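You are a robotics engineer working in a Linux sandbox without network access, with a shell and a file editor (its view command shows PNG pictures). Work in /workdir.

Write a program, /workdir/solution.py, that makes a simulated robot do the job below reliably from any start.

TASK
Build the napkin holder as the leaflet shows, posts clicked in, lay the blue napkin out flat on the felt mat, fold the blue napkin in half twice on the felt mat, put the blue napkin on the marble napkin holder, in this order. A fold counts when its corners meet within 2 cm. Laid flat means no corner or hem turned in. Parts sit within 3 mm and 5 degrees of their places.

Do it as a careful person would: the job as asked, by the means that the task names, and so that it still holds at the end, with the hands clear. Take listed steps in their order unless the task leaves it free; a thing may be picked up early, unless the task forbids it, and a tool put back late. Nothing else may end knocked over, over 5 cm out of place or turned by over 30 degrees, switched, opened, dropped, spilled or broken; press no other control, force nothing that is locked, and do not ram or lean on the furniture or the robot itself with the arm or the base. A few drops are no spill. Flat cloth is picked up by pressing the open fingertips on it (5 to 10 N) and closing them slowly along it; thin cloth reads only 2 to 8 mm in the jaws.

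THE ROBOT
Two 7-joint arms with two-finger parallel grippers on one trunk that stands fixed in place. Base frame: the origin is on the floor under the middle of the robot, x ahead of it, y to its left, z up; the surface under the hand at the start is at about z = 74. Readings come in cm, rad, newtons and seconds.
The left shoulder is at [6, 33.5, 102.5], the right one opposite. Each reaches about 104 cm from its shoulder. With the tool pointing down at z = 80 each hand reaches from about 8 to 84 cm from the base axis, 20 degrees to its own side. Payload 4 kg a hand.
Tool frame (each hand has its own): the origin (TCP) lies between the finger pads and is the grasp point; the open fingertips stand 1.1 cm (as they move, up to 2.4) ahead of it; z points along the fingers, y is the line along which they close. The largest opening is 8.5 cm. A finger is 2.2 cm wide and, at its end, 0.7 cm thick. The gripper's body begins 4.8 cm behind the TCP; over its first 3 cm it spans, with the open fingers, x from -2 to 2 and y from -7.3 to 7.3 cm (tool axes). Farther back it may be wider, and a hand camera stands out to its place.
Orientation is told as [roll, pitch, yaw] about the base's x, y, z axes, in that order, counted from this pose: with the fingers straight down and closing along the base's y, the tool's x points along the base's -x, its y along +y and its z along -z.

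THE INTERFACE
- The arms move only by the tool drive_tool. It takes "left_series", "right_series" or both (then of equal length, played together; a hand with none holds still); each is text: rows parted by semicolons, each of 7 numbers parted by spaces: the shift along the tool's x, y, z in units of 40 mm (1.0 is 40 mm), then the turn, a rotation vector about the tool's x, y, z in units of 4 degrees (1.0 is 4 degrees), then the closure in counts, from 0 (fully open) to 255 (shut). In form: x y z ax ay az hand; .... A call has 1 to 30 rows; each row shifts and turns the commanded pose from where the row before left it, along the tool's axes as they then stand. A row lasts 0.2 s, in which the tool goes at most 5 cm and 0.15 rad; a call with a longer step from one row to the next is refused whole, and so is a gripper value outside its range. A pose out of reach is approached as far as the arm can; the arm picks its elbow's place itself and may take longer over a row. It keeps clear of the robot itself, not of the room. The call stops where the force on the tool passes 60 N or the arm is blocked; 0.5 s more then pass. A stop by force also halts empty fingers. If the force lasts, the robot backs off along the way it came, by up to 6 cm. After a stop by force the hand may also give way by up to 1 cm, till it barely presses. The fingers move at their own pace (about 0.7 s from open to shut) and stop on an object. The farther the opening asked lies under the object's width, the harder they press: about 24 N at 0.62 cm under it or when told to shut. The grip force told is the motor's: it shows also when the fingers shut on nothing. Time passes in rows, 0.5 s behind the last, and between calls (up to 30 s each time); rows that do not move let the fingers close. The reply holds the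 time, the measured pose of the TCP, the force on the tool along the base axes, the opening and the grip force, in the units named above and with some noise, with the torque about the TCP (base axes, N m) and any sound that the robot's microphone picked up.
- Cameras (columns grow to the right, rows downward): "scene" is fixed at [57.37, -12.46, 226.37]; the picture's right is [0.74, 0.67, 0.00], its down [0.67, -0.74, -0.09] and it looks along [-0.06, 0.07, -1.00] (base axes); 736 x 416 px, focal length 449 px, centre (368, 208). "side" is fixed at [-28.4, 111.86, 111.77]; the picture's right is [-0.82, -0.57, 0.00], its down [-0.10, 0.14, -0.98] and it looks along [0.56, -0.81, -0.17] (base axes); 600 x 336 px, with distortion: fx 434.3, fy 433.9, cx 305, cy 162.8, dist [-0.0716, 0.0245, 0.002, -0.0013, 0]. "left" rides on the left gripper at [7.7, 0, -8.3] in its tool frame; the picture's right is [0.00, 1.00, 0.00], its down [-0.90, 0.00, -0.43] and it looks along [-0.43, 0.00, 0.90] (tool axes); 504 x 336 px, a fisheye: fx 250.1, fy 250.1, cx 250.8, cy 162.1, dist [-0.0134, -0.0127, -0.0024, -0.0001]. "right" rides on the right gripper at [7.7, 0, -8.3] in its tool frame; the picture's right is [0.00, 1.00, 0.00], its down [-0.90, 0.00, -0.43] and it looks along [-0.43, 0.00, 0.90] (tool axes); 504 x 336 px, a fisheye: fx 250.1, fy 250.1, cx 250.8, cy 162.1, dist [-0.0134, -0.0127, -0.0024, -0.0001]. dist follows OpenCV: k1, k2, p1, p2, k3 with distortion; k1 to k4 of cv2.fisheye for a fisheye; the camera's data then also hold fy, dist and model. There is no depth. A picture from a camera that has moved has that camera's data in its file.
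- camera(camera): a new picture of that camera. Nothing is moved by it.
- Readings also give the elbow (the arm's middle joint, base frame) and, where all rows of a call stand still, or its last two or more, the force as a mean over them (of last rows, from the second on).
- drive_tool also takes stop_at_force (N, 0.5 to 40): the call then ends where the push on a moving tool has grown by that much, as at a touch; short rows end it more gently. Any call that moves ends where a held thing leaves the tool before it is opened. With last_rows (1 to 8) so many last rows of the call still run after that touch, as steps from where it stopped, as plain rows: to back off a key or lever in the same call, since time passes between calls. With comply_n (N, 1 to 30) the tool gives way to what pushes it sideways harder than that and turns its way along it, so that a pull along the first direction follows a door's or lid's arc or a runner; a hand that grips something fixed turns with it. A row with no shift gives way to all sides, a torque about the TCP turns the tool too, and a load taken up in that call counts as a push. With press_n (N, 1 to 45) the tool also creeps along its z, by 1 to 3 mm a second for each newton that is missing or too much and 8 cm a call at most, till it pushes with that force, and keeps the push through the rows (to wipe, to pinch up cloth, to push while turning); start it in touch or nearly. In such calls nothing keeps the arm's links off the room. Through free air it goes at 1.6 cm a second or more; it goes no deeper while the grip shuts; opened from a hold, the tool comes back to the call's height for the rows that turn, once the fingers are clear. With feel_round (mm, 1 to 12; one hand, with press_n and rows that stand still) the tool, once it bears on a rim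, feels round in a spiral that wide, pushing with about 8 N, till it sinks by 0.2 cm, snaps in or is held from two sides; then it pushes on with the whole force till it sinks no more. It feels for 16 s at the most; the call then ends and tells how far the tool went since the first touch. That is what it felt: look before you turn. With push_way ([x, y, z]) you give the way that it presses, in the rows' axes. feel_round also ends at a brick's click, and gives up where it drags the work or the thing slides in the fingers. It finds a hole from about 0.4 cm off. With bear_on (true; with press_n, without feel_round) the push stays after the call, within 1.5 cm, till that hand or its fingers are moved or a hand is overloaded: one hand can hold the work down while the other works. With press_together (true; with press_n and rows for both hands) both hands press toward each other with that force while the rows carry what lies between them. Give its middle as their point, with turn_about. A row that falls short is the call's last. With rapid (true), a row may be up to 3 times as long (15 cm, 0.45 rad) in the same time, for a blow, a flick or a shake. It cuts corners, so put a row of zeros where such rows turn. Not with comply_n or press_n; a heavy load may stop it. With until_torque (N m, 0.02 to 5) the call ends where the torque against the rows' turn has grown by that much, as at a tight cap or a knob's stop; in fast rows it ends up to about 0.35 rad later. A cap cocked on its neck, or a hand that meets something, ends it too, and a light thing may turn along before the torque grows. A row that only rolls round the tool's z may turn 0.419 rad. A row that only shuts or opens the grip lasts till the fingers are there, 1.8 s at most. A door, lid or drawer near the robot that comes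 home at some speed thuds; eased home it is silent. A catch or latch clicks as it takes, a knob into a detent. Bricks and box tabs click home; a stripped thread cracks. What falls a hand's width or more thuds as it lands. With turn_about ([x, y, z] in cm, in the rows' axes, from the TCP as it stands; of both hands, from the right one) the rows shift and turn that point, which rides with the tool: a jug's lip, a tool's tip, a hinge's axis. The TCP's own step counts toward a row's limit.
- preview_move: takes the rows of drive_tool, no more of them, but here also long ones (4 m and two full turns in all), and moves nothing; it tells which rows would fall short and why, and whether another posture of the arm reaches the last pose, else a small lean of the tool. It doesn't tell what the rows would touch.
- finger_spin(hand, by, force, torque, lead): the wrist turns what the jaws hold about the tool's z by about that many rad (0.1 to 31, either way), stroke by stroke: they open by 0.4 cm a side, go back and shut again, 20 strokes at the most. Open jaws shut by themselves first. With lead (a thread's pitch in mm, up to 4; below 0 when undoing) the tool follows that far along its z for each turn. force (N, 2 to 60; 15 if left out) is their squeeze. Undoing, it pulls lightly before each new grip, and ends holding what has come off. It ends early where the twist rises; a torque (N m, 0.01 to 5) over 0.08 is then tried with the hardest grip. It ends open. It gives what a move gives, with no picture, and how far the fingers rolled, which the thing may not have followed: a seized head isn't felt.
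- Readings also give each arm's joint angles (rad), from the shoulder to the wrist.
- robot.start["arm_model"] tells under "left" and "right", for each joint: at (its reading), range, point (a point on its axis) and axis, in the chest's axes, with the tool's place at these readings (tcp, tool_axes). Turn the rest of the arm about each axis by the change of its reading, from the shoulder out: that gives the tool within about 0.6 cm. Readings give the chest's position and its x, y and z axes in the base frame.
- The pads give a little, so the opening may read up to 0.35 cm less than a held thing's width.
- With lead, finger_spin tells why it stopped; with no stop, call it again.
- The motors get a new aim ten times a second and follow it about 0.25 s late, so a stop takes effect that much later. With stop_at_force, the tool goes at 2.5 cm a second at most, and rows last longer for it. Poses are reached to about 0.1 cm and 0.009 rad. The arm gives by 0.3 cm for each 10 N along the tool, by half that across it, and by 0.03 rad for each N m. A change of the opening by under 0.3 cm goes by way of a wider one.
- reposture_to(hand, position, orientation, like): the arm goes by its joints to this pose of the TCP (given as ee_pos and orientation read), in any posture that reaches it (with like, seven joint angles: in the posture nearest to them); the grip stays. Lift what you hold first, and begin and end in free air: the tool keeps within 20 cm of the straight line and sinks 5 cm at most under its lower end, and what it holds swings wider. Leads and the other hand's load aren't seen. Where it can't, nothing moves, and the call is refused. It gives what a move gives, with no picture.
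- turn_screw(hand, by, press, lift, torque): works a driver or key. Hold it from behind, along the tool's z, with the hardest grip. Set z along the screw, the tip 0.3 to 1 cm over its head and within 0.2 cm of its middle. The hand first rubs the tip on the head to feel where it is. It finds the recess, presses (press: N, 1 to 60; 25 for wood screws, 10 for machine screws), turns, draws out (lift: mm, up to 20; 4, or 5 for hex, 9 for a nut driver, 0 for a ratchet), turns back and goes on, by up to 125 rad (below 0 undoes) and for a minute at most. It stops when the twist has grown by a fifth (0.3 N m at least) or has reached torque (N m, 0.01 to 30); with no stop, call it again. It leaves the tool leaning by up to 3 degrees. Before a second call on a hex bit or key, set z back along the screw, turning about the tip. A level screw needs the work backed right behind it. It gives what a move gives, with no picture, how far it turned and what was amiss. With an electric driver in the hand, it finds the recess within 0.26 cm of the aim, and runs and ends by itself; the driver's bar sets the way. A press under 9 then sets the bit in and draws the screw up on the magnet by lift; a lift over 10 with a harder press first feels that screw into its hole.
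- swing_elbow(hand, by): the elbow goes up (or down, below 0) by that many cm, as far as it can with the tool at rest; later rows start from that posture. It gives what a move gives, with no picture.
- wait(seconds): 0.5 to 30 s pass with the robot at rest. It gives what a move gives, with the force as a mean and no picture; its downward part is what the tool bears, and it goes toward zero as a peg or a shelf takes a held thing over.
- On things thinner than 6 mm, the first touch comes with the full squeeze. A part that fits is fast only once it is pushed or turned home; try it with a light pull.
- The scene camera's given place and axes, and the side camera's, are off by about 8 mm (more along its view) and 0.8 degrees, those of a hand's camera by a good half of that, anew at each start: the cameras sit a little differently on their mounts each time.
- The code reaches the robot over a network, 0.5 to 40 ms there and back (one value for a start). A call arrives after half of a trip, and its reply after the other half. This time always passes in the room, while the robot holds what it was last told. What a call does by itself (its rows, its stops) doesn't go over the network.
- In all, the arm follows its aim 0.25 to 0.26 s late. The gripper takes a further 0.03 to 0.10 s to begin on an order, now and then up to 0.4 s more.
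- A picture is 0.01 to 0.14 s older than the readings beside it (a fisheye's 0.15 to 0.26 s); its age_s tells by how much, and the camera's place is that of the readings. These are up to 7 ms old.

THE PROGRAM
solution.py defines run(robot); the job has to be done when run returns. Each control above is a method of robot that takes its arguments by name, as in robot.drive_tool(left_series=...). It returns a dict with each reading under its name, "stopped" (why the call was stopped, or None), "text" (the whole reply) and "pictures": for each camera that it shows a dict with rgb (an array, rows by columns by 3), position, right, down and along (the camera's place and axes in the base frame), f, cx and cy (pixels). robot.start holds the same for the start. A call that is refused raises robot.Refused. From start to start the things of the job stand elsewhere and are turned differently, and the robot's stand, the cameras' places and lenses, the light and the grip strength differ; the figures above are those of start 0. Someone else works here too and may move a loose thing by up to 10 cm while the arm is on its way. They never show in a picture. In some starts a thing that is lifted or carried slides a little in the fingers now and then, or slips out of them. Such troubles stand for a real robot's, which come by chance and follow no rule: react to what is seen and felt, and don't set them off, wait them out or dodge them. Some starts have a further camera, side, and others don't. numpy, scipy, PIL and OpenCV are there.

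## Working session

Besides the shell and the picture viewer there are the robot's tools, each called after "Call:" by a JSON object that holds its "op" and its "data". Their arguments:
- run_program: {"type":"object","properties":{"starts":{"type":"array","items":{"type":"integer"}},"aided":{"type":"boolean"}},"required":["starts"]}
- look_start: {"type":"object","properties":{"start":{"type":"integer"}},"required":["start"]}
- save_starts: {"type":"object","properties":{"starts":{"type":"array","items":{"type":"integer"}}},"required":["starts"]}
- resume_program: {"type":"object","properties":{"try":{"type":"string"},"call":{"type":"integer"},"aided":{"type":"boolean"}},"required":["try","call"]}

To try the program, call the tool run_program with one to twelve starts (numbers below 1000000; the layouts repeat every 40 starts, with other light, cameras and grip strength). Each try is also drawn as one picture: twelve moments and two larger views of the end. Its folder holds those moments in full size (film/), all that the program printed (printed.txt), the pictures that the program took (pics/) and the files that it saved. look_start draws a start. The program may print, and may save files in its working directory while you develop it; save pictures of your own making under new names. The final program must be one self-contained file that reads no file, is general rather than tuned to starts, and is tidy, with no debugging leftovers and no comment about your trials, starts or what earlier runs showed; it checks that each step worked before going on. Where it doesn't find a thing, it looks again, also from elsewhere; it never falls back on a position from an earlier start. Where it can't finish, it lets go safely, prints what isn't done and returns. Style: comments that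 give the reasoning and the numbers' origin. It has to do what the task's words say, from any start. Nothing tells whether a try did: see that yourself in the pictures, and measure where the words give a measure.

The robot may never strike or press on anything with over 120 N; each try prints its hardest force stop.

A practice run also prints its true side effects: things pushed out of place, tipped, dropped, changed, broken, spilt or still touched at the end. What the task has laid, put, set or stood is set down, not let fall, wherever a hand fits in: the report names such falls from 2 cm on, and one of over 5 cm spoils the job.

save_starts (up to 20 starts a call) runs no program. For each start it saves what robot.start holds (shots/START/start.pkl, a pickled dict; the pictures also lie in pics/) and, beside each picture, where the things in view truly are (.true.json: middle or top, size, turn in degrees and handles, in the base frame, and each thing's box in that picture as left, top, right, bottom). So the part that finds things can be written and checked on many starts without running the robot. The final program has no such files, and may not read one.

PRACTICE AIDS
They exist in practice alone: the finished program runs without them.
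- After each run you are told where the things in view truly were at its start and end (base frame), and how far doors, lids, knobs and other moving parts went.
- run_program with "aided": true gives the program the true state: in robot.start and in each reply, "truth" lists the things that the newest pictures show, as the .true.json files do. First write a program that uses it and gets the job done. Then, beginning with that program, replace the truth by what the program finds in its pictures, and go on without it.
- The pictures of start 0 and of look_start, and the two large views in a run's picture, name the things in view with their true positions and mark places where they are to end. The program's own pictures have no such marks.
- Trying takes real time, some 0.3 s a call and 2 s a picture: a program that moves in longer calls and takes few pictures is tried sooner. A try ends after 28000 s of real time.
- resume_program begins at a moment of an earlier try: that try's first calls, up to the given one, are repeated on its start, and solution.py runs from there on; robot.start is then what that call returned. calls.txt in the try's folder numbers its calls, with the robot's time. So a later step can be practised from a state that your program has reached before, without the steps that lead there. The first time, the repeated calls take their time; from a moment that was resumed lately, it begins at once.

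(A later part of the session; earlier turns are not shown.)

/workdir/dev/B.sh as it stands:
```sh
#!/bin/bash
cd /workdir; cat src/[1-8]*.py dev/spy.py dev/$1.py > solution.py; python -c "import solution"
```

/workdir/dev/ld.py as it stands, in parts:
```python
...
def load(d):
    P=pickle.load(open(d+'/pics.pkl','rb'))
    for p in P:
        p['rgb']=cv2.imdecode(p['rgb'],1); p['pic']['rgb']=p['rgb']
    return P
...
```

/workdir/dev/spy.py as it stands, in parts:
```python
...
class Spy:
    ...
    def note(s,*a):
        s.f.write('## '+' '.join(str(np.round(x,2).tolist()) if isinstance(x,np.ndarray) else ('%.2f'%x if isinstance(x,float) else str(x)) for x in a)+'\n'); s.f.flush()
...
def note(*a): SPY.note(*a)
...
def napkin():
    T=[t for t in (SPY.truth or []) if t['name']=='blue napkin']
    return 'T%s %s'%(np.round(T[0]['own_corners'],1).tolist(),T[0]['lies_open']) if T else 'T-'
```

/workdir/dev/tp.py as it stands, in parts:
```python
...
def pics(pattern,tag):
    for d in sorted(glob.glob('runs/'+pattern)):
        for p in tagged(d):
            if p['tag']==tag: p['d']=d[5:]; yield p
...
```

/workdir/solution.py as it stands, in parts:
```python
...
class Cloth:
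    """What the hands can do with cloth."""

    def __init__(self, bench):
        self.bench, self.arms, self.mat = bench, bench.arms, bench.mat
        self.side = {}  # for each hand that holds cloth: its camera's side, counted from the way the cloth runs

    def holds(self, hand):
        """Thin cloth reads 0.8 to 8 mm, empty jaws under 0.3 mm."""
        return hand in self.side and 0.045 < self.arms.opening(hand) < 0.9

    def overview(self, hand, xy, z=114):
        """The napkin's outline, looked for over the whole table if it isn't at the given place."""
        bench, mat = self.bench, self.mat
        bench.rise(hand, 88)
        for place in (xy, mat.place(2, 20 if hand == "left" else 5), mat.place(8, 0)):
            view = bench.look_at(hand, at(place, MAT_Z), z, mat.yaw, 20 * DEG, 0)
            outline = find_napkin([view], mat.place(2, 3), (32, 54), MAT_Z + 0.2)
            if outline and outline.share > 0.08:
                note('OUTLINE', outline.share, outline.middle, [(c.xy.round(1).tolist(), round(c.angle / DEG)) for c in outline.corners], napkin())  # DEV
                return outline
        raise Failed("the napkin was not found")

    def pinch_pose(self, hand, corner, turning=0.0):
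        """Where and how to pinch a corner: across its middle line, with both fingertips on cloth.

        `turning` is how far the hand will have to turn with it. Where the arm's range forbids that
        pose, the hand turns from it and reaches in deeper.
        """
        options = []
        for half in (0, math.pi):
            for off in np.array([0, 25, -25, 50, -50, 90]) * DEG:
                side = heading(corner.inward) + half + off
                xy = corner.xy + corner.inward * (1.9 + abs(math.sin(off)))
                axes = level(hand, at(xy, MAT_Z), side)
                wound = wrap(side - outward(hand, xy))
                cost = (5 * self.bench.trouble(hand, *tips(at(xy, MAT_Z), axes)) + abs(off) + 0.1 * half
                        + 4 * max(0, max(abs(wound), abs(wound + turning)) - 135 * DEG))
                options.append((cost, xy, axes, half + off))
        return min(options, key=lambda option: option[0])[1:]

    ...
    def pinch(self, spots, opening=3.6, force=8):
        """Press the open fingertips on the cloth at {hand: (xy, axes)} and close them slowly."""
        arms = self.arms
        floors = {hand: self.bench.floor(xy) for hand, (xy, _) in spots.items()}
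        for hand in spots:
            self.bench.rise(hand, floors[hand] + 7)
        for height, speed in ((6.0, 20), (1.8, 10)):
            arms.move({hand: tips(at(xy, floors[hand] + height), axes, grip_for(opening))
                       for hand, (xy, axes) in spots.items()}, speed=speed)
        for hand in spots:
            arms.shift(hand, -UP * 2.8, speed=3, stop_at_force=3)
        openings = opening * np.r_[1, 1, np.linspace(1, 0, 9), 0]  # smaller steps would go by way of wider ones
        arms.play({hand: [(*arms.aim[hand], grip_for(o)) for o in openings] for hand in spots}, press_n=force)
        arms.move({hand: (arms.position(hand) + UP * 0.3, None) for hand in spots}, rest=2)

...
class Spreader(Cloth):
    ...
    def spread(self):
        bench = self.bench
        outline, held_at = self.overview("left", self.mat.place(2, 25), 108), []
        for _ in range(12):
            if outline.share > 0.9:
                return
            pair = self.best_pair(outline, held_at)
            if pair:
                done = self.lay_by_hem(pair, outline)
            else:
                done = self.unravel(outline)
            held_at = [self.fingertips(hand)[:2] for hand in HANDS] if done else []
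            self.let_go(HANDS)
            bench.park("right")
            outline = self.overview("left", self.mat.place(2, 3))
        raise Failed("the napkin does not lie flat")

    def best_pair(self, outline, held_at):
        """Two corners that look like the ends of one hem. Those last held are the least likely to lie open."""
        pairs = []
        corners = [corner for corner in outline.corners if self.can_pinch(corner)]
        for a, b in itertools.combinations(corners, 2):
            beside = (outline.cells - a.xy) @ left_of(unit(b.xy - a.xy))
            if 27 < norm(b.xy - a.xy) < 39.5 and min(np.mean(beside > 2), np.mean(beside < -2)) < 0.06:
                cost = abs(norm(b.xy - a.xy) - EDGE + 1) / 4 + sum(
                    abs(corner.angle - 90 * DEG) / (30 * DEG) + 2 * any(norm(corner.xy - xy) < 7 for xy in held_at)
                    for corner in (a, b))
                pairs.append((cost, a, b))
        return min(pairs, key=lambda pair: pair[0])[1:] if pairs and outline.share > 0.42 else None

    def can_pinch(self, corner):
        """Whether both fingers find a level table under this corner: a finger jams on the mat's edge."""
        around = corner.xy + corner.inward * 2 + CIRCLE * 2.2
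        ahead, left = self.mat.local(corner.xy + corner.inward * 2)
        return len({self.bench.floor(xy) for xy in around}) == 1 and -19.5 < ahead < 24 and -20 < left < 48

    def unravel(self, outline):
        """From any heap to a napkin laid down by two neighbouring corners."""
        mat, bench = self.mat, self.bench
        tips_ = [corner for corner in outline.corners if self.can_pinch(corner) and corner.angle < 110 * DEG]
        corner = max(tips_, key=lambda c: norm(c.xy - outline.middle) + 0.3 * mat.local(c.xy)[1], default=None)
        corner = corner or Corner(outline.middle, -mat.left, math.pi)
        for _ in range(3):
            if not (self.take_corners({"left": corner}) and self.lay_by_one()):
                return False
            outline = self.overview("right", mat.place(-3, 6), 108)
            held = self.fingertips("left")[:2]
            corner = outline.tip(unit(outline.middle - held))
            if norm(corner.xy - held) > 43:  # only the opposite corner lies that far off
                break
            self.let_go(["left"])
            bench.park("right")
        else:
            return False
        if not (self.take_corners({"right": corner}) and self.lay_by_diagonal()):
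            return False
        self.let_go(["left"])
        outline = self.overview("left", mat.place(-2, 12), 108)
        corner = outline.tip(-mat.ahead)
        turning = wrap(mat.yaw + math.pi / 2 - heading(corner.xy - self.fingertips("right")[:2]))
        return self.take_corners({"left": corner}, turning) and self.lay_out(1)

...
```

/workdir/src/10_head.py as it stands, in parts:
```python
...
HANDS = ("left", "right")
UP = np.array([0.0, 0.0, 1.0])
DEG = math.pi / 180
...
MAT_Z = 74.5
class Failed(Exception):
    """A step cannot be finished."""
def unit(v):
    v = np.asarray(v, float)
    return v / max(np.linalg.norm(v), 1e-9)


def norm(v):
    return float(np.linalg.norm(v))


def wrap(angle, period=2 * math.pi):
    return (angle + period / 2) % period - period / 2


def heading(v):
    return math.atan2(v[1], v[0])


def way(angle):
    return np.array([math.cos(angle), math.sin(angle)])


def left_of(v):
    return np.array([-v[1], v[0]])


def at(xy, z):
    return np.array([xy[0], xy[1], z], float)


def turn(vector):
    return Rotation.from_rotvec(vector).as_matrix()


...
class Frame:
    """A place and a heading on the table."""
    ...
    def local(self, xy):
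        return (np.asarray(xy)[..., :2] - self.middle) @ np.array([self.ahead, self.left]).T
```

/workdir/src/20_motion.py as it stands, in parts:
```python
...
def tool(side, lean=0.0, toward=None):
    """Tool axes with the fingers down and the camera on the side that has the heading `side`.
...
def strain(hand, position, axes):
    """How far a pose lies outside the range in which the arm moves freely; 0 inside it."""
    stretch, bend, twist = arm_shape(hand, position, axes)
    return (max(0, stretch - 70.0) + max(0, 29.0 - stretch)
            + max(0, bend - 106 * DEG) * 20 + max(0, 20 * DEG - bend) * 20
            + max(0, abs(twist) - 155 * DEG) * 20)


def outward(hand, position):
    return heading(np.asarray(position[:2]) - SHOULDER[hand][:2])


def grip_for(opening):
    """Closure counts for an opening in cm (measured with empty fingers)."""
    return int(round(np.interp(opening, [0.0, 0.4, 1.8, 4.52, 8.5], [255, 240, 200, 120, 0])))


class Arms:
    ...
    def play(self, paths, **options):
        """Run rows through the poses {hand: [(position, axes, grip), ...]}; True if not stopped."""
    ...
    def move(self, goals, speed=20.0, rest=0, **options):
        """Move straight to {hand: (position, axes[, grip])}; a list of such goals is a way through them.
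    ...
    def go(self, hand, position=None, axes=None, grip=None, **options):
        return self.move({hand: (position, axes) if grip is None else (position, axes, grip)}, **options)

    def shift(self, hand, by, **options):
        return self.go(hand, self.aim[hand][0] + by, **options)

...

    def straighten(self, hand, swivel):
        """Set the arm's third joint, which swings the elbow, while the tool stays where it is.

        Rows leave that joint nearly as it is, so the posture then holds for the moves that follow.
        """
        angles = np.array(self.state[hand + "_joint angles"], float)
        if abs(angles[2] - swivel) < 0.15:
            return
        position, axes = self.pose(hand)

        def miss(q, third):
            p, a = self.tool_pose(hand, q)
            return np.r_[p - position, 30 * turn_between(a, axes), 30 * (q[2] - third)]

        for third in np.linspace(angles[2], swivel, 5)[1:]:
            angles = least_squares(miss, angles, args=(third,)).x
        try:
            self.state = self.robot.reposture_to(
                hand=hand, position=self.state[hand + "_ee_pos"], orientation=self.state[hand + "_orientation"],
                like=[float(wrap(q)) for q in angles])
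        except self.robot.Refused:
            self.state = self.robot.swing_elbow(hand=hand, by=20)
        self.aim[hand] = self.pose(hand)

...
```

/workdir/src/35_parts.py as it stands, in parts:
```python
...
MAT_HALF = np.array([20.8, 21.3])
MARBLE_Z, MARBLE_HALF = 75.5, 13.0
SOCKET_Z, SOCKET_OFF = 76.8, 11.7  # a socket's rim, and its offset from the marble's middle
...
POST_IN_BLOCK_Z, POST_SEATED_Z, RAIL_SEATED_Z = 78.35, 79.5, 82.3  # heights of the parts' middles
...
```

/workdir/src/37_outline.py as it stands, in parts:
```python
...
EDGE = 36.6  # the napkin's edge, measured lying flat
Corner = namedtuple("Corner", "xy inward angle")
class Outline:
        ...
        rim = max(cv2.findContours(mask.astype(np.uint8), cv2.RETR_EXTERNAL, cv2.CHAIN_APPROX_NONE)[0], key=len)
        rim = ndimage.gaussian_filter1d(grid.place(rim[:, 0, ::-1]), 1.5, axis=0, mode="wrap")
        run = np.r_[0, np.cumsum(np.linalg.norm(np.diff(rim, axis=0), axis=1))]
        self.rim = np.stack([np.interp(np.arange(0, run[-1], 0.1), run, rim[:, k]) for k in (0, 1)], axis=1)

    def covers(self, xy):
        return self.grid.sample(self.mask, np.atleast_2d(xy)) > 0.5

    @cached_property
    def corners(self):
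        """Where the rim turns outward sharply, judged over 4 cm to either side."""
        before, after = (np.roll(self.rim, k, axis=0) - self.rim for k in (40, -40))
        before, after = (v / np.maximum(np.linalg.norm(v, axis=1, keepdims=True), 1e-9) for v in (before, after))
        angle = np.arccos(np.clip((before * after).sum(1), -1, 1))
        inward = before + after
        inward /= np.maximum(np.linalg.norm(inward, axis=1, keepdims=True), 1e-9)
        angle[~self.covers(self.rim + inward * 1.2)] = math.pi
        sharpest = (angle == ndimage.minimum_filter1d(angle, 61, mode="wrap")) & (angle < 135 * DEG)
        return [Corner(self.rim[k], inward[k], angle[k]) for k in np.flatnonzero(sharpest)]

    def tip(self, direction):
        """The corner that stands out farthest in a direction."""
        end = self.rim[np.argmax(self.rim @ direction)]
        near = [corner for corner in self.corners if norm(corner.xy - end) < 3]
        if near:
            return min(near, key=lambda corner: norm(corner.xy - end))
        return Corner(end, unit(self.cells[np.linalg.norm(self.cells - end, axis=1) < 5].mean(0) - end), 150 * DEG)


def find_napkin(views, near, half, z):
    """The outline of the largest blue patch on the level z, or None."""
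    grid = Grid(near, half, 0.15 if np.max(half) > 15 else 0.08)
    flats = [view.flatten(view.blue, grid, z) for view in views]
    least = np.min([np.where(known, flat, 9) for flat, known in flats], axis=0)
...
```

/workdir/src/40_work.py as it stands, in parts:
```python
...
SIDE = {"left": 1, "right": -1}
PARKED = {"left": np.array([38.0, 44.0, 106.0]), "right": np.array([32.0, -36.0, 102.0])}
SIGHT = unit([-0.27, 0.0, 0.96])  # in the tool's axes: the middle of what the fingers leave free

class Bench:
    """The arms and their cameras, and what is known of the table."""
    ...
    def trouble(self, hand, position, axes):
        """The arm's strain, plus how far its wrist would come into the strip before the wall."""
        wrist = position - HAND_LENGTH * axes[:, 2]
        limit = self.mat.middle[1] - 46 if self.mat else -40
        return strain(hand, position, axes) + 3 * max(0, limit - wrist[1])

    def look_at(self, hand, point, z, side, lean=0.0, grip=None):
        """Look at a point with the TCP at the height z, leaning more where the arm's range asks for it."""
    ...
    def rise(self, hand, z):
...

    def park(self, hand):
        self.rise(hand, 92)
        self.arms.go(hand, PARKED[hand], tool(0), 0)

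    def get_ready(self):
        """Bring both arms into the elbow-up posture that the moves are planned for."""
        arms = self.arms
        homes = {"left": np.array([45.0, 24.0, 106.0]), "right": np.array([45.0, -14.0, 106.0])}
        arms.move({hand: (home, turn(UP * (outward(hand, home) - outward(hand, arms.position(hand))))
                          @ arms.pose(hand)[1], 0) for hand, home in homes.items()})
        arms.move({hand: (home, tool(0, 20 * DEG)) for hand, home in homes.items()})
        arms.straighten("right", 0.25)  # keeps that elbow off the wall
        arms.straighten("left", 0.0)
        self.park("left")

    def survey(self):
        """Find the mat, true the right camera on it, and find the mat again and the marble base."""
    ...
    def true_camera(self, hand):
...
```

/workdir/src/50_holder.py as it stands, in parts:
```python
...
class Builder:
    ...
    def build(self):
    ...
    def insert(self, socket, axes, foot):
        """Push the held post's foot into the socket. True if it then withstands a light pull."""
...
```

View /workdir/start0/pics/000_side.png

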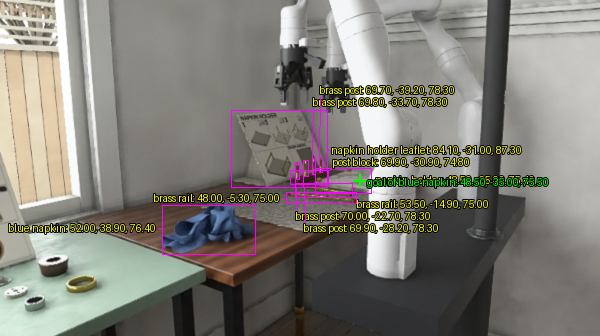

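```bash
cd /workdir && cp -r src tmp/src_043 && cat > src/25_cloth_motion.py <<'E'

def tilt(axes, toward, angle):
    """The same tool with its fingers leaning by a further angle toward a level direction."""
    return turn(-at(left_of(toward), 0) * angle) @ axes


def easy(hand, position, side):
    """Tool axes for `side`, leaning from or toward the shoulder as little as the arm's range allows."""
    options = [tool(side, lean * DEG, outward(hand, position)) for lean in sorted(range(-30, 91, 5), key=abs)]
    return min(options, key=lambda axes: strain(hand, *tips(position, axes)))


def level(hand, position, side):
    """The same with the closing line kept level, as both fingertips must bear on flat cloth."""
    options = [tool(side, lean * DEG) for lean in sorted(range(-35, 36, 5), key=abs)]
    return min(options, key=lambda axes: strain(hand, *tips(position, axes)))


def tips(position, axes, *grip):
    """The goal that puts the shut fingertips at a position."""
    return (position - 2.45 * axes[:, 2], axes, *grip)
E
python - <<'E'
import re
p='/workdir/src/37_outline.py'; s=open(p).read()
s=s.replace('''    def tip(self, direction):''','''    @cached_property
    def box(self):
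        """The smallest rectangle round the outline, turned less than 45 degrees from the base's axes."""
        middle, _, degrees = cv2.minAreaRect(self.rim.astype(np.float32))
        return Frame(middle, wrap(degrees * DEG, math.pi / 2))

    @cached_property
    def size(self):
        return np.ptp(self.box.local(self.rim), axis=0)

    def end(self, ahead, left):
        """The point of the rim that reaches farthest into one corner of that rectangle."""
        return self.rim[np.argmax(self.box.local(self.rim) @ (ahead, left))]

    def nearest(self, xy):
        return self.rim[np.argmin(np.linalg.norm(self.rim - xy, axis=1))]

    @cached_property
    def dent(self):
        """How far the rim strays from straight lines between its four ends."""
        ends = [self.end(*signs) for signs in ((1, 1), (-1, 1), (-1, -1), (1, -1))]
        inside = [(self.rim - a) @ left_of(unit(b - a)) for a, b in zip(ends, ends[1:] + ends[:1])]
        return float(np.abs(np.min(inside, axis=0)).max())

    def tip(self, direction):''')
open(p,'w').write(s)
p='/workdir/src/40_work.py'; s=open(p).read()
s=s.replace('''"right": np.array([32.0, -36.0, 102.0])}
''','''"right": np.array([30.0, -34.0, 104.0])}
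SWIVEL = {"left": 0.0, "right": 0.25}  # the third joint with the elbow up; the right one keeps off the wall
''')
s=s.replace('''    def park(self, hand):
        self.rise(hand, 92)
        self.arms.go(hand, PARKED[hand], tool(0), 0)
''','''    def park(self, hand):
        """Take a hand out of the way. Moves near the shoulder let the elbow wander, so it is set up again."""
        self.rise(hand, 92)
        self.arms.straighten(hand, SWIVEL[hand], 0.5)
        self.arms.go(hand, PARKED[hand], tool(0), 0)
''')
s=s.replace('''        arms.straighten("right", 0.25)  # keeps that elbow off the wall
        arms.straighten("left", 0.0)
''','''        for hand in HANDS:
            arms.straighten(hand, SWIVEL[hand])
''')
open(p,'w').write(s)
p='/workdir/src/20_motion.py'; s=open(p).read()
s=s.replace('def straighten(self, hand, swivel):','def straighten(self, hand, swivel, within=0.15):').replace('if abs(angles[2] - swivel) < 0.15:','if abs(angles[2] - swivel) < within:')
open(p,'w').write(s.rstrip('\n')+'\n')
E
cat > src/60_spread.py <<'E'


# ---------------------------------------------------------------------------------------------
# Handling the napkin
# ---------------------------------------------------------------------------------------------

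PINCH = 3.6  # opening from which flat cloth buckles up into a ridge that the jaws can hold
INSET = 2.8  # so far from the tip of a square corner, both open fingertips stand on cloth
# The knuckles, the finger links and the camera's housing, in the tool's axes.
HAND_HULL = np.array([(x, y * side, z) for side in (-1, 1)
                      for x, y, z in ((-2, 7.3, -4.8), (2, 7.3, -4.8), (0, 4.5, -1), (10.5, 2.5, -7))])


class Cloth:
    """What the hands can do with cloth."""

    def __init__(self, bench):
        self.bench, self.arms, self.mat = bench, bench.arms, bench.mat
        self.side = {}  # for each hand that holds cloth: its camera's side, counted from the way the cloth runs

    def holds(self, hand):
        """Thin cloth reads 0.8 to 8 mm, empty jaws under 0.3 mm."""
        return hand in self.side and 0.045 < self.arms.opening(hand) < 1.3

    def overview(self, hand, xy, z=112):
        """The napkin's outline, looked for from elsewhere too if it isn't seen at the given place."""
        bench, mat = self.bench, self.mat
        bench.rise(hand, 88)
        self.arms.straighten(hand, SWIVEL[hand], 0.6)
        for place in (xy, mat.place(2, 25 if hand == "left" else -5), mat.place(8, 5)):
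            view = bench.look_at(hand, at(place, MAT_Z), z, mat.yaw, 20 * DEG, 0)
            outline = find_napkin([view], mat.place(2, 3), (32, 54), MAT_Z + 0.2)
            if outline and outline.share > 0.08:
                note('OUTLINE', outline.share, mat.local(outline.box.middle), outline.size, outline.box.yaw / DEG, outline.dent, [round(c.angle / DEG) for c in outline.corners], napkin())  # DEV
                return outline
        raise Failed("the napkin was not found")

    def cramped(self, position, axes):
        """How deep the hand would reach into the space of the holder's rails and posts."""
        points = position + HAND_HULL @ axes.T
        depth = np.c_[SOCKET_OFF + 1.6 - np.abs(self.bench.holder.local(points)), RAIL_SEATED_Z + 2 - points[:, 2]]
        return max(0.0, depth.min(1).max())

    def pinch_pose(self, hand, corner, goal, inset=INSET):
        """Where and how to pinch a corner: across its middle line, with both fingertips on cloth.

        `goal` is the place that the corner is to go to, and the heading of the cloth from it there.
        Where the arm's range or the holder forbid that pose, the hand turns from it and reaches in deeper.
        """
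        turning = wrap(goal[1] - heading(corner.inward)) - outward(hand, goal[0]) + outward(hand, corner.xy)
        options = []
        for half in (0, math.pi):
            for off in np.array([0, 25, -25, 50, -50, 90]) * DEG:
                side = heading(corner.inward) + half + off
                xy = corner.xy + corner.inward * (inset + 0.7 * abs(math.sin(off)))
                pose = tips(at(xy, MAT_Z), level(hand, at(xy, MAT_Z), side))
                wound = wrap(side - outward(hand, xy))
                cost = (self.bench.trouble(hand, *pose) + 5 * self.cramped(*pose) + abs(off) + 0.1 * half
                        + 4 * max(0, max(abs(wound), abs(wound + turning)) - 135 * DEG))
                options.append((cost, xy, pose[1], half + off))
        return min(options, key=lambda option: option[0])[1:]

    def close_look(self, hand, corner, goal):
        """The same corner seen from close by, or None if the napkin is no longer there."""
        floor = self.bench.floor(corner.xy)
        side = heading(self.pinch_pose(hand, corner, goal)[1][:, 0])
        self.bench.rise(hand, 86)
        view = self.bench.look_at(hand, at(corner.xy + corner.inward, floor), 88, side, 10 * DEG, 0)
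        outline = find_napkin([view], corner.xy, 10, floor + 0.25)
        if outline is None:
            return None
        near = [other for other in outline.corners if norm(other.xy - corner.xy) < 2.5]
        if near:
            return min(near, key=lambda other: norm(other.xy - corner.xy))
        return corner if outline.covers(corner.xy + corner.inward * INSET)[0] else None

    def hover(self, spots, grip, height):
        """Bring the fingertips over {hand: (xy, axes)}, straight down for the last part."""
        floors = {hand: self.bench.floor(xy) for hand, (xy, _) in spots.items()}
        for hand in spots:
            self.bench.rise(hand, floors[hand] + 6)
        for above, speed in ((6.0, 20), (height, 10)):
            self.arms.move({hand: tips(at(xy, floors[hand] + above), axes, grip)
                            for hand, (xy, axes) in spots.items()}, speed=speed)

    def pinch(self, spots, force=8, drift=np.zeros(3)):
        """Press the open fingertips on the cloth at {hand: (xy, axes)} and close them slowly.

        The hand moves by `drift` as they close, so that one finger can stay where it is.
        """
        arms = self.arms
        self.hover(spots, grip_for(PINCH), 1.6)
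        for hand in spots:
            arms.shift(hand, -UP * 2.8, speed=3, stop_at_force=3)
        steps = np.r_[0, 0, np.linspace(0, 1, 9), 1]  # smaller steps would go by way of wider openings
        arms.play({hand: [(arms.aim[hand][0] + drift * k, arms.aim[hand][1], grip_for(PINCH * (1 - k))) for k in steps]
                   for hand in spots}, press_n=force)
        arms.move({hand: (arms.position(hand) + UP * 0.3, None) for hand in spots}, rest=2)
        note('PINCHED', {hand[0]: arms.opening(hand) for hand in spots})  # DEV

    def take_corners(self, corners, goals, inset=INSET):
        """Pinch {hand: corner}, once more and deeper where the jaws stay empty. True if all hold cloth."""
        for deeper in (0.0, 0.9):
            spots = {}
            for hand in [hand for hand in corners if not self.holds(hand)]:
                corner = self.close_look(hand, corners[hand], goals[hand])
                note('CORNER', hand, corner and (corner.xy.round(1).tolist(), round(heading(corner.inward) / DEG), round(corner.angle / DEG)), corner and corner_off(corner.xy))  # DEV
                if corner is None:
                    return False
                xy, axes, self.side[hand] = self.pinch_pose(hand, corner, goals[hand], inset + deeper)
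                spots[hand] = (xy, axes)
                self.arms.go(hand, *tips(at(xy, 84), axes, grip_for(PINCH)))
            self.pinch(spots)
            if all(map(self.holds, corners)):
                return True
        return False

    def fingertips(self, hand):
        position, axes = self.arms.pose(hand)
        return position + 2.45 * axes[:, 2]

    def follow(self, goals, speed, rest=0):
        """Move through goals with cloth in the hands; False if it is lost."""
        return self.arms.move(goals, speed=speed, rest=rest) and all(map(self.holds, goals[0]))

    def carry(self, ways, speed=15, rest=0):
        """The same for [{hand: (place of the fingertips, heading of the cloth from them)}]."""
        return self.follow([{hand: tips(position, easy(hand, position, runs + self.side[hand]))
                             for hand, (position, runs) in goal.items()} for goal in ways], speed, rest)

    def let_go(self):
        """Put down what the hands hold, open them and lift them off."""
        arms, mat = self.arms, self.mat
        hanging = [hand for hand in HANDS if self.holds(hand) and self.fingertips(hand)[2] > MAT_Z + 3]
        if len(hanging) == 1:
            hand, other = hanging[0], HANDS[hanging[0] == "left"]
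            self.release([other])
            self.bench.park(other)
            runs = heading(arms.aim[hand][1][:, 0]) - self.side[hand]
            now = self.fingertips(hand)
            high = max(now[2], 95) if mat.local(now)[0] > -15 and mat.local(now)[1] > -15 else 126  # clear of edge and rails
            self.carry([{hand: (position, runs)} for position in
                        (at(now, high), at(mat.place(0, 0), high), at(mat.place(0, 8), MAT_Z + 3))])
        elif hanging:
            middle = (self.fingertips("left") + self.fingertips("right")) / 2
            back = mat.place(*np.clip(mat.local(middle), (-5, 0), (5, 20))) - middle[:2]
            arms.move([{hand: (arms.aim[hand][0] + at(back, down), None) for hand in HANDS}
                       for down in (0, MAT_Z + 3 - middle[2])], speed=12)
        self.release(HANDS)

    def release(self, hands):
        """Open the hands that are shut and lift them off."""
        arms = self.arms
        hands = [hand for hand in hands if self.side.pop(hand, None) is not None]
        if hands:
            arms.move({hand: (None, None, grip_for(PINCH)) for hand in hands}, rest=1)
            arms.move({hand: (arms.aim[hand][0] + UP * 8, None) for hand in hands}, speed=12)


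# ---------------------------------------------------------------------------------------------
# Laying the napkin out
# ---------------------------------------------------------------------------------------------

class Track(Frame):
    """A way along which both hands draw the napkin down, from `first` to `last`.

    `handed` is 1 if the left hand goes on its left side, else -1.
    """

    def __init__(self, middle, yaw, first, last, handed):
        super().__init__(middle, yaw)
        self.first, self.last, self.handed = first, last, handed

    def hold(self, hand, ahead, span, runs):
        """Where a hand is on this way, and the heading of the cloth from it."""
        side = SIDE[hand] * self.handed
        return self.place(ahead, side * span / 2), self.yaw - side * runs


class Spreader(Cloth):
    """Hanging cloth sorts itself: its lowest tip is a true corner, and that trails when the cloth is
    drawn down over the table. So any grip gives one corner, the two grips together give its neighbour,
    and two neighbours open the whole napkin."""

    def __init__(self, bench):
        super().__init__(bench)
        mat = self.mat
        # Away from the robot, the napkin ends in the middle of the mat, after a few cm of drag. Toward
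        # the robot there is no room for that, so the near hem is turned and drawn to the left instead.
        self.forward = Track(mat.middle, mat.yaw, -21, (EDGE - 4) / 2, 1)
        self.leftward = Track(mat.middle, mat.yaw + math.pi / 2, -13, 27, -1)
        self.backward = Track(mat.place(0, 13), mat.yaw + math.pi, -20, 13, -1)

    def spread(self):
        """Work on the napkin till it lies flat on the mat; returns its outline."""
        bench, mat = self.bench, self.mat
        bench.park("right")
        outline, held_at, smoothed, stuck = self.overview("left", mat.place(0, 15)), [], 0, 0
        for _ in range(ROUNDS):
            if self.is_flat(outline):
                return outline
            pair = None
            try:
                if smoothed < 2 and self.nearly_flat(outline):
                    smoothed += 1
                    self.smooth(outline)
                else:
                    pair, smoothed = self.best_pair(outline, held_at) if stuck < 2 else None, 0
                    done = self.lay_by_hem(pair, outline) if pair else self.unravel(outline)
                    note('DONE', done, self.bench.robot.n)  # DEV
                    held_at = [self.fingertips(hand)[:2] for hand in HANDS] if done else []
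            except bench.robot.Refused:
                held_at = []
            self.let_go()
            bench.park("right")
            outline = self.overview("left", mat.place(-2, 3))
            stuck = stuck + 1 if pair and outline.share < 0.7 else 0
        raise Failed("the napkin does not lie flat")

    def is_flat(self, outline):
        """A corner turned in shortens a diagonal; a hem turned in dents a side or takes from the area."""
        diagonal = min(norm(outline.end(1, side) - outline.end(-1, -side)) for side in (-1, 1))
        on_mat = np.all(np.abs(self.mat.local(outline.rim)) < MAT_HALF - 0.5)
        note('FLAT?', outline.share, diagonal, outline.dent, on_mat)  # DEV
        return on_mat and outline.share > 0.965 and diagonal > EDGE * math.sqrt(2) - 1.2 and outline.dent < 0.8

    def nearly_flat(self, outline):
        """Whether each corner lies open and within a short slide of its place."""
        for signs in itertools.product((-1, 1), repeat=2):
            end = outline.end(*signs)
            if norm(self.mat.local(end) - np.array(signs) * EDGE / 2) > 5.5 or not any(
                    norm(corner.xy - end) < 1.5 and 55 * DEG < corner.angle < 112 * DEG for corner in outline.corners):
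                return False
        return outline.share > 0.84

    def smooth(self, outline):
        """Slide the corners out to those of a true square with shut fingertips, which draws out the slack."""
        arms, mat = self.arms, self.mat
        off = mat.local(outline.box.middle)
        middle = np.clip(off, -1.0, 1.0)
        first = -1 if off[0] > 0 else 1  # pull the napkin toward the mat's middle rather than push it
        for ahead in (first, -first):
            if ahead != first:
                self.bench.park("right")
                outline = self.overview("left", mat.place(-2, 0))
            spots, slides = {}, {}
            for hand in HANDS:
                signs = np.array([ahead, SIDE[hand]])
                end = outline.end(*signs)
                xy = end + unit(outline.cells[np.linalg.norm(outline.cells - end, axis=1) < 5].mean(0) - end) * INSET
                slides[hand] = at(mat.place(*(middle + signs * EDGE / 2)) - end, 0)
                spots[hand] = (xy, easy(hand, at(xy + slides[hand][:2] / 2, MAT_Z), mat.yaw + 60 * DEG))
            self.bench.rise("right", 92)
            arms.move({hand: tips(at(xy, 88), axes, 255) for hand, (xy, axes) in spots.items()})
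            self.hover(spots, 255, 1.5)
            for hand in HANDS:
                arms.shift(hand, -UP * 2.5, speed=3, stop_at_force=2)
            arms.move({hand: (arms.aim[hand][0] + slides[hand], None) for hand in HANDS}, speed=4, press_n=3)
            arms.move({hand: (arms.aim[hand][0] + UP * 8, None) for hand in HANDS})

    def best_pair(self, outline, held_at):
        """Two corners that look like the ends of one hem. Those last held are the least likely to lie open."""
        pairs = []
        for a, b in itertools.combinations(filter(self.can_pinch, outline.corners), 2):
            beside = (outline.cells - a.xy) @ left_of(unit(b.xy - a.xy))
            if 27 < norm(b.xy - a.xy) < 39.5 and min(np.mean(beside > 2), np.mean(beside < -2)) < 0.06:
                cost = abs(norm(b.xy - a.xy) - EDGE + 1) / 4 + sum(
                    abs(corner.angle - 90 * DEG) / (20 * DEG) + 0.6 * any(norm(corner.xy - xy) < 7 for xy in held_at)
                    for corner in (a, b))
                pairs.append((cost, a, b))
        return min(pairs, key=lambda pair: pair[0])[1:] if pairs and outline.share > 0.46 else None

    def can_pinch(self, corner):
        """Whether both fingers find a level table under this corner: a finger jams on the mat's edge."""
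        spot = corner.xy + corner.inward * INSET
        ahead, left = self.mat.local(spot)
        floors = {self.bench.floor(spot + left_of(corner.inward) * k * 2.3 + corner.inward * j)
                  for k in (-1, 1) for j in (-1, 1)}
        return len(floors) == 1 and -19.5 < ahead < 24 and -20 < left < 48.5

    def unravel(self, outline):
        """From any heap to a napkin laid down by two neighbouring corners."""
        mat, bench = self.mat, self.bench
        ends = [corner for corner in outline.corners if self.can_pinch(corner) and corner.angle < 115 * DEG]
        corner = max(ends, key=lambda corner: norm(corner.xy - outline.middle), default=None)
        corner = corner or Corner(outline.middle, -mat.left, math.pi)
        for tries_left in (2, 1, 0):
            if not (self.take_corners({"left": corner}, {"left": (mat.place(0, 15), mat.yaw - math.pi / 2)})
                    and self.lay_by_one()):
                return False
            outline = self.overview("right", mat.place(-5, 8), 108)
            held = self.fingertips("left")[:2]
            corner = outline.tip(unit(outline.middle - held))
            span = norm(corner.xy - held) - INSET
            note('SINGLE', span, corner.angle / DEG, corner_off(corner.xy), corner_off(held))  # DEV
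            if self.can_pinch(corner) and (span > 34 and 60 * DEG < corner.angle < 110 * DEG or not tries_left):
                break
            self.release(["left"])
            bench.park("right")
        else:
            return False
        if not self.take_corners({"right": corner}, {"right": self.forward.hold("right", 0, EDGE, 135 * DEG)}):
            return False
        # The farthest that a corner of a square can hang below a chord that starts at its neighbour.
        if not self.draw_down(self.backward, self.span() - 1, min(EDGE ** 2 / (self.span() + 3), EDGE - 2), 90 * DEG):
            return False
        self.release(["left"])
        corner = self.overview("left", mat.place(0, 18), 108).tip(mat.ahead)
        # Two layers may lie there; set well inside the hems, the fingers take the upper one alone.
        return (self.take_corners({"left": corner}, {"left": self.forward.hold("left", 0, EDGE, 135 * DEG)}, INSET + 0.5)
                and self.lay_out(self.forward))

    def span(self):
        return norm((self.fingertips("left") - self.fingertips("right"))[:2])

    def lay_by_one(self):
        """Let the napkin hang from the left hand and draw it out to the left, with 14 cm of drag."""
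        mat, runs = self.mat, self.mat.yaw - math.pi / 2
        ahead = max(-6.0, 50 - mat.middle[0])
        up = [at(self.fingertips("left"), 98), at(mat.place(ahead, 12), 124), at(mat.place(ahead, -15), 127)]
        down = [at(mat.place(ahead, left), MAT_Z + height) for left, height in ((-2, 47), (14, 35), (45, 3.5), (49, 1.5))]
        return (self.carry([{"left": (position, runs)} for position in up], speed=20, rest=3)
                and self.carry([{"left": (position, runs)} for position in down]))

    def draw_down(self, track, span, hang, runs):
        """Lift the napkin between both hands till it hangs free, and lay it down along a track."""
        def both(frame, ahead, height, span):
            holds = {hand: frame.hold(hand, ahead, span, runs) for hand in HANDS}
            return {hand: (at(xy, MAT_Z + height), cloth) for hand, (xy, cloth) in holds.items()}

        now = {hand: self.fingertips(hand)[:2] for hand in HANDS}
        middle = (now["left"] + now["right"]) / 2
        turned = wrap(heading((now["left"] - now["right"]) * track.handed) - math.pi / 2 - track.yaw)
        slack = min(self.span(), span) - 2
        self.arms.move({hand: (self.arms.aim[hand][0] + at(unit(middle - now[hand]), 9), None) for hand in HANDS})
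        # It swings round over the middle of the mat, away from the leaflet and the rails.
        over = self.mat.place(*np.clip(self.mat.local(middle), (-6, 4), (2, 20)))
        up = [both(Track(place, track.yaw + turned * k, 0, 0, track.handed), 0, hang * height, slack)
              for place, k, height in (((middle + over) / 2, 0.8, 0.6), (over, 0.4, 0.9), (over, 0.0, 1.05))]
        up.append(both(track, track.first, hang + 2.5, span))
        travel = min(hang, track.last - track.first - 1)
        down = [both(track, track.first + travel * k, hang * (1 - k) + 0.7, span) for k in (0, 0.25, 0.5, 0.75, 1)]
        return (all(map(self.holds, HANDS)) and self.carry(up, rest=3)
                and self.carry(down + [both(track, track.last, 0.7, span)], speed=12))

    def lay_by_hem(self, pair, outline):
        """Lay the napkin down by a hem, with the same face up, so that the pinched corners don't roll over."""
        a, b = pair
        if (a.xy - outline.middle) @ left_of(b.xy - a.xy) < 0:
            a, b = b, a
        moving = left_of(b.xy - a.xy)  # from the cloth across the hem; seen this way, a lies on the left
        track = self.forward if abs(wrap(heading(moving) - self.mat.yaw)) < 112 * DEG else self.leftward
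        corners = dict(zip(HANDS, (a, b)[::track.handed]))
        self.bench.rise("left", 90)
        return (self.take_corners(corners, {hand: track.hold(hand, 0, EDGE, 135 * DEG) for hand in HANDS})
                and self.lay_out(track))

    def lay_out(self, track):
        """The pinches gather some cloth, and a hem pulled tighter than this slips out of them."""
        span = min(self.span() + 1.5, EDGE - 4.6)
        note('LAY', round(track.yaw / DEG), self.span(), span)  # DEV
        return self.draw_down(track, span, EDGE - 2.5, 135 * DEG)
E
cat > src/70_fold.py <<'E'


# ---------------------------------------------------------------------------------------------
# Folding the napkin and putting it on the holder
# ---------------------------------------------------------------------------------------------

class Folder(Cloth):
    def first_fold(self, outline):
        """Lift the napkin by the middles of its side hems: both halves hang alike, and are drawn down as one.

        The crease ends on the far side, and the right hand keeps its end. Returns the outline, or None.
        """
        arms, mat, box = self.arms, self.mat, outline.box
        spots = {}
        for hand in HANDS:
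            hem = outline.nearest((outline.end(1, SIDE[hand]) + outline.end(-1, SIDE[hand])) / 2)
            spots[hand] = (hem - box.left * SIDE[hand] * 1.3, tool(box.yaw + math.pi / 2))
            self.side[hand] = 0.0
        self.bench.rise("right", 92)
        arms.move({hand: (at(xy, 95), axes) for hand, (xy, axes) in spots.items()})
        self.pinch(spots)
        if not all(map(self.holds, HANDS)):
            return None
        span, axes = self.span(), tool(mat.yaw + math.pi / 2)
        crease = max(60 - mat.middle[0], 1.5)  # where both hands reach the second fold, with the hems on the mat

        def both(ahead, height):
            return {hand: tips(at(mat.place(ahead, SIDE[hand] * span / 2), MAT_Z + height), axes) for hand in HANDS}

        # The way down runs flat enough to keep the hems trailing, so that they can't curl under.
        if not (self.follow([both(0, 10), both(0, 20), both(crease - 22, 20)], 12, rest=4)
                and self.follow([both(crease - back, height) for back, height in ((20, 16), (14, 9), (6, 3.5), (0, 0.7))],
                                10, rest=2)):
            return None
        self.slip_off("left", mat.ahead, 3.0)
        outline = self.overview("left", mat.place(crease - 15, 3), 100)
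        note('FOLD1', self.bench.robot.n, fold_gaps())  # DEV
        return outline

    def slip_off(self, hand, direction, length):
        """Open a hand while it moves on, so that the trailing finger doesn't push the cloth back."""
        position, axes = self.arms.aim[hand]
        self.arms.play({hand: [(position + at(direction, 0) * s, axes, grip_for(min(2 * s, 3.0)))
                               for s in np.arange(0.5, length + 0.1, 0.5)]})
        self.arms.shift(hand, UP * 6)
        del self.side[hand]

    def second_fold(self, outline):
        """Carry the right half over onto the left one.

        A pinch takes the upper layer alone. So the left hand pins both near corners with one finger, the
        right hand raises their hems against the other, and the left hand shuts on them.
        """
        arms = self.arms
        near_right, near_left = outline.end(-1, -1), outline.end(-1, 1)
        hem = Frame(near_right, heading(near_left - near_right) - math.pi / 2)
        width, left, ahead = norm(near_left - near_right), at(hem.left, 0), at(hem.ahead, 0)
        opening, pin, held = 4.0, at(hem.place(1.6, 2.6), MAT_Z + 0.1), self.fingertips("right")

        def turned(part):
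            """The right hand turns half round with its end of the crease; at first it leans away from the left one."""
            return tilt(tool(hem.yaw + math.pi * (0.5 - part)), hem.ahead, -10 * DEG * (1 - part))

        arms.go("right", *tips(held + UP * 0.6, turned(0)), speed=8)
        upright = tool(hem.yaw, 20 * DEG)
        rolled = tilt(upright, hem.left, -3 * DEG)  # the inner finger alone bears
        spot = pin[:2] - hem.left * opening / 2
        arms.go("left", *tips(at(spot, 88), rolled, grip_for(opening)))
        self.hover({"left": (spot, rolled)}, grip_for(opening), 1.3)
        arms.shift("left", -UP * 2.2, speed=3, stop_at_force=2)
        arms.go("left", rest=3, press_n=5, bear_on=True)
        reach = norm(pin - held)
        if not self.follow([{"right": tips(pin + left * s + UP * z + ahead * math.sqrt(reach ** 2 - s ** 2 - z ** 2), turned(part))}
                            for s, z, part in ((-1, 4, 0), (2, 7, 0.2), (5, 8, 0.4), (8, 7, 0.5))], 8, rest=2):
            return None
        position = arms.position("left")
        arms.aim["left"], self.side["left"] = (position, arms.aim["left"][1]), 0.0
        arms.play({"left": [(position + left * k * opening / 2 + UP * min(0.25, 0.5 * k), rolled, grip_for(opening * (1 - k)))
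                            for k in np.r_[np.linspace(0, 1, 8)[1:], 1, 1]]})
        note('SHUT', arms.opening("left"), arms.opening("right"))  # DEV
        starts = {"left": pin[:2], "right": held[:2]}
        ends = {hand: xy + hem.left * (width + 0.7 - 2 * hem.local(xy)[1]) for hand, xy in starts.items()}
        ends["right"] = ends["right"] - hem.ahead * 1.2
        goals = []
        for k, height, part in ((0.25, 8, 0.5), (0.5, 10, 0.65), (0.75, 5, 0.9), (0.92, 1.7, 1), (1, 0.9, 1)):
            places = {hand: at(starts[hand] + (ends[hand] - starts[hand]) * k, MAT_Z + 0.1 + height) for hand in HANDS}
            places["right"] -= ahead * 1.2 * (1 - k) * (part - 0.5) * 2
            leans = [tilt(turned(part), way(outward("right", places["right"])), lean * DEG) for lean in range(0, 31, 5)]
            axes = min(leans, key=lambda axes: strain("right", *tips(places["right"], axes)))
            goals.append({"left": tips(places["left"], upright), "right": tips(places["right"], axes)})
        if not (self.holds("left") and self.follow(goals, 10, rest=2)):
            return None
        note('DOWN2', self.bench.robot.n)  # DEV
        self.slip_off("left", hem.left, 4.2)
        self.slip_off("right", hem.ahead, 3.0)
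        self.bench.park("left")
        self.bench.rise("right", 90)
        outline = self.overview("right", hem.place(7, width * 0.75), 94)
        note('FOLD2', self.bench.robot.n, fold_gaps())  # DEV
        return outline

    def put_on_holder(self, outline):
        """Take the folded napkin by the middle of its back, draw it over the near rail and down onto the marble."""
        arms, holder, box = self.arms, self.bench.holder, outline.box
        back = outline.nearest((outline.end(1, -1) + outline.end(-1, -1)) / 2)
        axes = tilt(tool(box.yaw), box.left, 3 * DEG)  # the outer finger scrapes the felt and gets under the layers
        self.side["right"] = 0.0
        self.pinch({"right": (back + box.left * (2.8 - PINCH / 2), axes)}, 5, at(box.left, 0) * PINCH / 2 * 0.95)
        start, axes = holder.local(self.fingertips("right")), tool(holder.yaw)
        drag = [tips(at(holder.place(*place), MAT_Z + 1.1), axes) for place in
                ((start[0] * 0.5, start[1] - 4), (0, start[1] - 10), (0, 23))]
        over = [tips(at(holder.place(0, left), z), tilt(axes, -holder.left, lean * DEG)) for left, z, lean in
                ((15, 84, 0), (7, 84, 0), (1, 83, 0), (-4, 80, 12), (-6.3, MARBLE_Z + 0.8, 24))]
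        if not (self.holds("right") and self.follow([{"right": goal} for goal in drag + over], 6, rest=2)):
            return None
        arms.go("right", grip=grip_for(2.0), rest=2)
        del self.side["right"]
        arms.shift("right", at(holder.left * 3, 9), speed=8)
        self.bench.rise("right", 92)
        view = self.bench.look_at("right", at(holder.middle, MARBLE_Z), 96, holder.yaw, 20 * DEG, 0)
        outline = find_napkin([view], holder.middle, 20, MARBLE_Z + 0.5)
        note('PUT', self.bench.robot.n, outline.share, holder.local(outline.box.middle), outline.size, outline.box.yaw / DEG, outline.dent, fold_gaps())  # DEV
        return outline
E
cat >> dev/spy.py <<'E'

ROUNDS=8
def _nap():
    T=[t for t in (SPY.truth or []) if t['name']=='blue napkin']
    return np.array(T[0]['own_corners']) if T else None
def corner_off(xy):
    C=_nap()
    return 'T-' if C is None else 'off%s'%np.sort(np.linalg.norm(C[:,:2]-xy[:2],axis=1))[:2].round(1).tolist()
def fold_gaps():
    C=_nap()
    if C is None: return 'T-'
    return 'gaps%s'%sorted(round(norm(a-b),1) for a,b in itertools.combinations(C,2))
E
cat > dev/m2.py <<'E'

def main(robot):
    b=Bench(robot); b.get_ready(); b.survey(); Builder(b).build(); note('BUILT',robot.n)
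    b.park('right'); b.true_camera('left'); note('READY',robot.n)
    o=Spreader(b).spread(); note('FLAT',robot.n)
    f=Folder(b); o=f.first_fold(o)
    o=o and f.second_fold(o)
    o=o and f.put_on_holder(o)
    note('END',bool(o)); f.let_go()
E
dev/B.sh m2 && python - <<'E'
import pickle,sys
sys.path.insert(0,'/workdir/dev')
E
grep -h -E "^## (MAT|HOLDER|CAL)" runs/043_start6/log.txt
```

```text
## CAL right [-0.08, 0.35, 0.73] [-0.02, -0.16, -0.23] 1.96
## MAT [47.81, -8.05] -0.02 T[[47.8, -8.0, 74.5]]
## HOLDER [43.37, -44.99] -0.07 T[[43.5, -45.0, 75.5]]
## CAL left [-0.31, 0.09, 1.08] [-0.06, -0.52, -0.07] 1.70
```

```bash
cd /workdir && cat > dev/R.sh <<'E'
#!/bin/bash
# R.sh RUN MAIN: build for resuming RUN (restores calibration, mat and holder)
cd /workdir; python - "$1" <<'P' > tmp/keep.py
import sys,pickle,re,glob,numpy as np,os
d='runs/'+sys.argv[1]; s=d.split('start')[-1]
k=pickle.load(open(d+'/pics.pkl','rb'))[-1]['keep']
L=open(d+'/log.txt').read()
def fr(n):
    m=re.findall(r'## %s (\[.*?\]) (\S+)'%n,L)[-1]; return 'Frame(%s,%s*DEG)'%m
print('def restore(robot):\n    b=Bench(robot); b.mat=%s; b.holder=%s'%(fr('MAT'),fr('HOLDER')))
print("    note('MAT',b.mat.middle,b.mat.yaw/DEG); note('HOLDER',b.holder.middle,b.holder.yaw/DEG)")
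for h in k: print('    b.mount[%r],b.balance[%r]=robot.keep[%r]=np.array(%s),np.array(%s)'%(h,h,h,k[h][0].tolist(),np.array(k[h][1],float).tolist()))
print('    return b')
P
cat src/[1-8]*.py dev/spy.py tmp/keep.py dev/$2.py > solution.py; python -c "import solution"
E
chmod +x dev/R.sh; cat > dev/m3.py <<'E'

def main(robot):
    b=restore(robot)
    o=Spreader(b).spread(); note('FLAT',robot.n)
    f=Folder(b); o=f.first_fold(o)
    o=o and f.second_fold(o)
    o=o and f.put_on_holder(o)
    note('END',bool(o)); f.let_go()
E
sed -i 's/^ROUNDS=8/ROUNDS=6/' dev/spy.py; dev/R.sh 043_start6 m3
```

```text
(no output)
```

Call:
{"op": "resume_program", "data": {"try": "043_start6", "call": 213, "aided": true}}

```text
start 6: the program ran to its end; ended at 648 s after 202 calls; force stops 0; side effects: nh napkin is still touched; picture: runs/044_start6/film.png
truly, at the start (base frame, cm): brass rail middle [43.4, -24.2, 75.0], turned -1.0 degrees; brass rail middle [42.9, -9.9, 75.0], turned -50.0 degrees; brass post middle [65.9, -36.2, 78.3], turned 89.0 degrees; brass post middle [65.8, -41.7, 78.3], turned 89.0 degrees; brass post middle [65.7, -47.2, 78.3], turned 89.0 degrees; brass post middle [65.6, -52.7, 78.3], turned 89.0 degrees; blue napkin middle [51.4, 28.9, 76.0], its own corners [[43.2, 29.2, 74.5], [53.3, 18.9, 74.1], [56.5, 37.4, 75.0], [44.7, 38.9, 74.1]], 20% lying open; felt mat top [47.8, -8.0, 74.5], turned -90.0 degrees; marble napkin holder top [43.5, -45.0, 75.5], turned -90.0 degrees; napkin holder middle [43.5, -45.0, 75.4], turned -90.0 degrees; post block middle [65.7, -44.4, 74.8], turned -1.0 degrees; napkin holder leaflet middle [79.1, -41.0, 87.3], turned -90.0 degrees
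truly, at the end (base frame, cm): brass rail middle [43.5, -56.6, 82.3], turned 0.0 degrees; brass rail middle [43.5, -33.3, 82.3], turned 0.0 degrees; brass post middle [31.8, -56.7, 79.5], turned 23.0 degrees; brass post middle [31.8, -33.3, 79.5], turned 22.0 degrees; brass post middle [55.2, -33.3, 79.5], turned 88.0 degrees; brass post middle [55.2, -56.7, 79.5], turned 88.0 degrees; blue napkin middle [48.9, -7.6, 74.7], its own corners [[32.5, -25.9, 75.1], [65.7, -25.9, 74.6], [65.2, 10.3, 75.8], [32.4, 10.4, 75.5]], 93% lying open; felt mat top [47.8, -8.0, 74.5], turned -90.0 degrees; marble napkin holder top [43.5, -45.0, 75.5], turned -90.0 degrees; napkin holder middle [43.5, -45.0, 75.4], turned -90.0 degrees; post block middle [65.4, -44.6, 74.8], turned -1.0 degrees; napkin holder leaflet middle [79.1, -41.0, 87.3], turned -90.0 degrees
Traceback (most recent call last):
  File "solution.py", line 1751, in run
    try: main(s)
         ~~~~^^^
  File "solution.py", line 1786, in main
    f=Folder(b); o=f.first_fold(o)
                   ~~~~~~~~~~~~^^^
  File "solution.py", line 1610, in first_fold
    span, axes = self.span(), tool(mat.yaw + math.pi / 2)
                 ^^^^^^^^^
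AttributeError: 'Folder' object has no attribute 'span'
```

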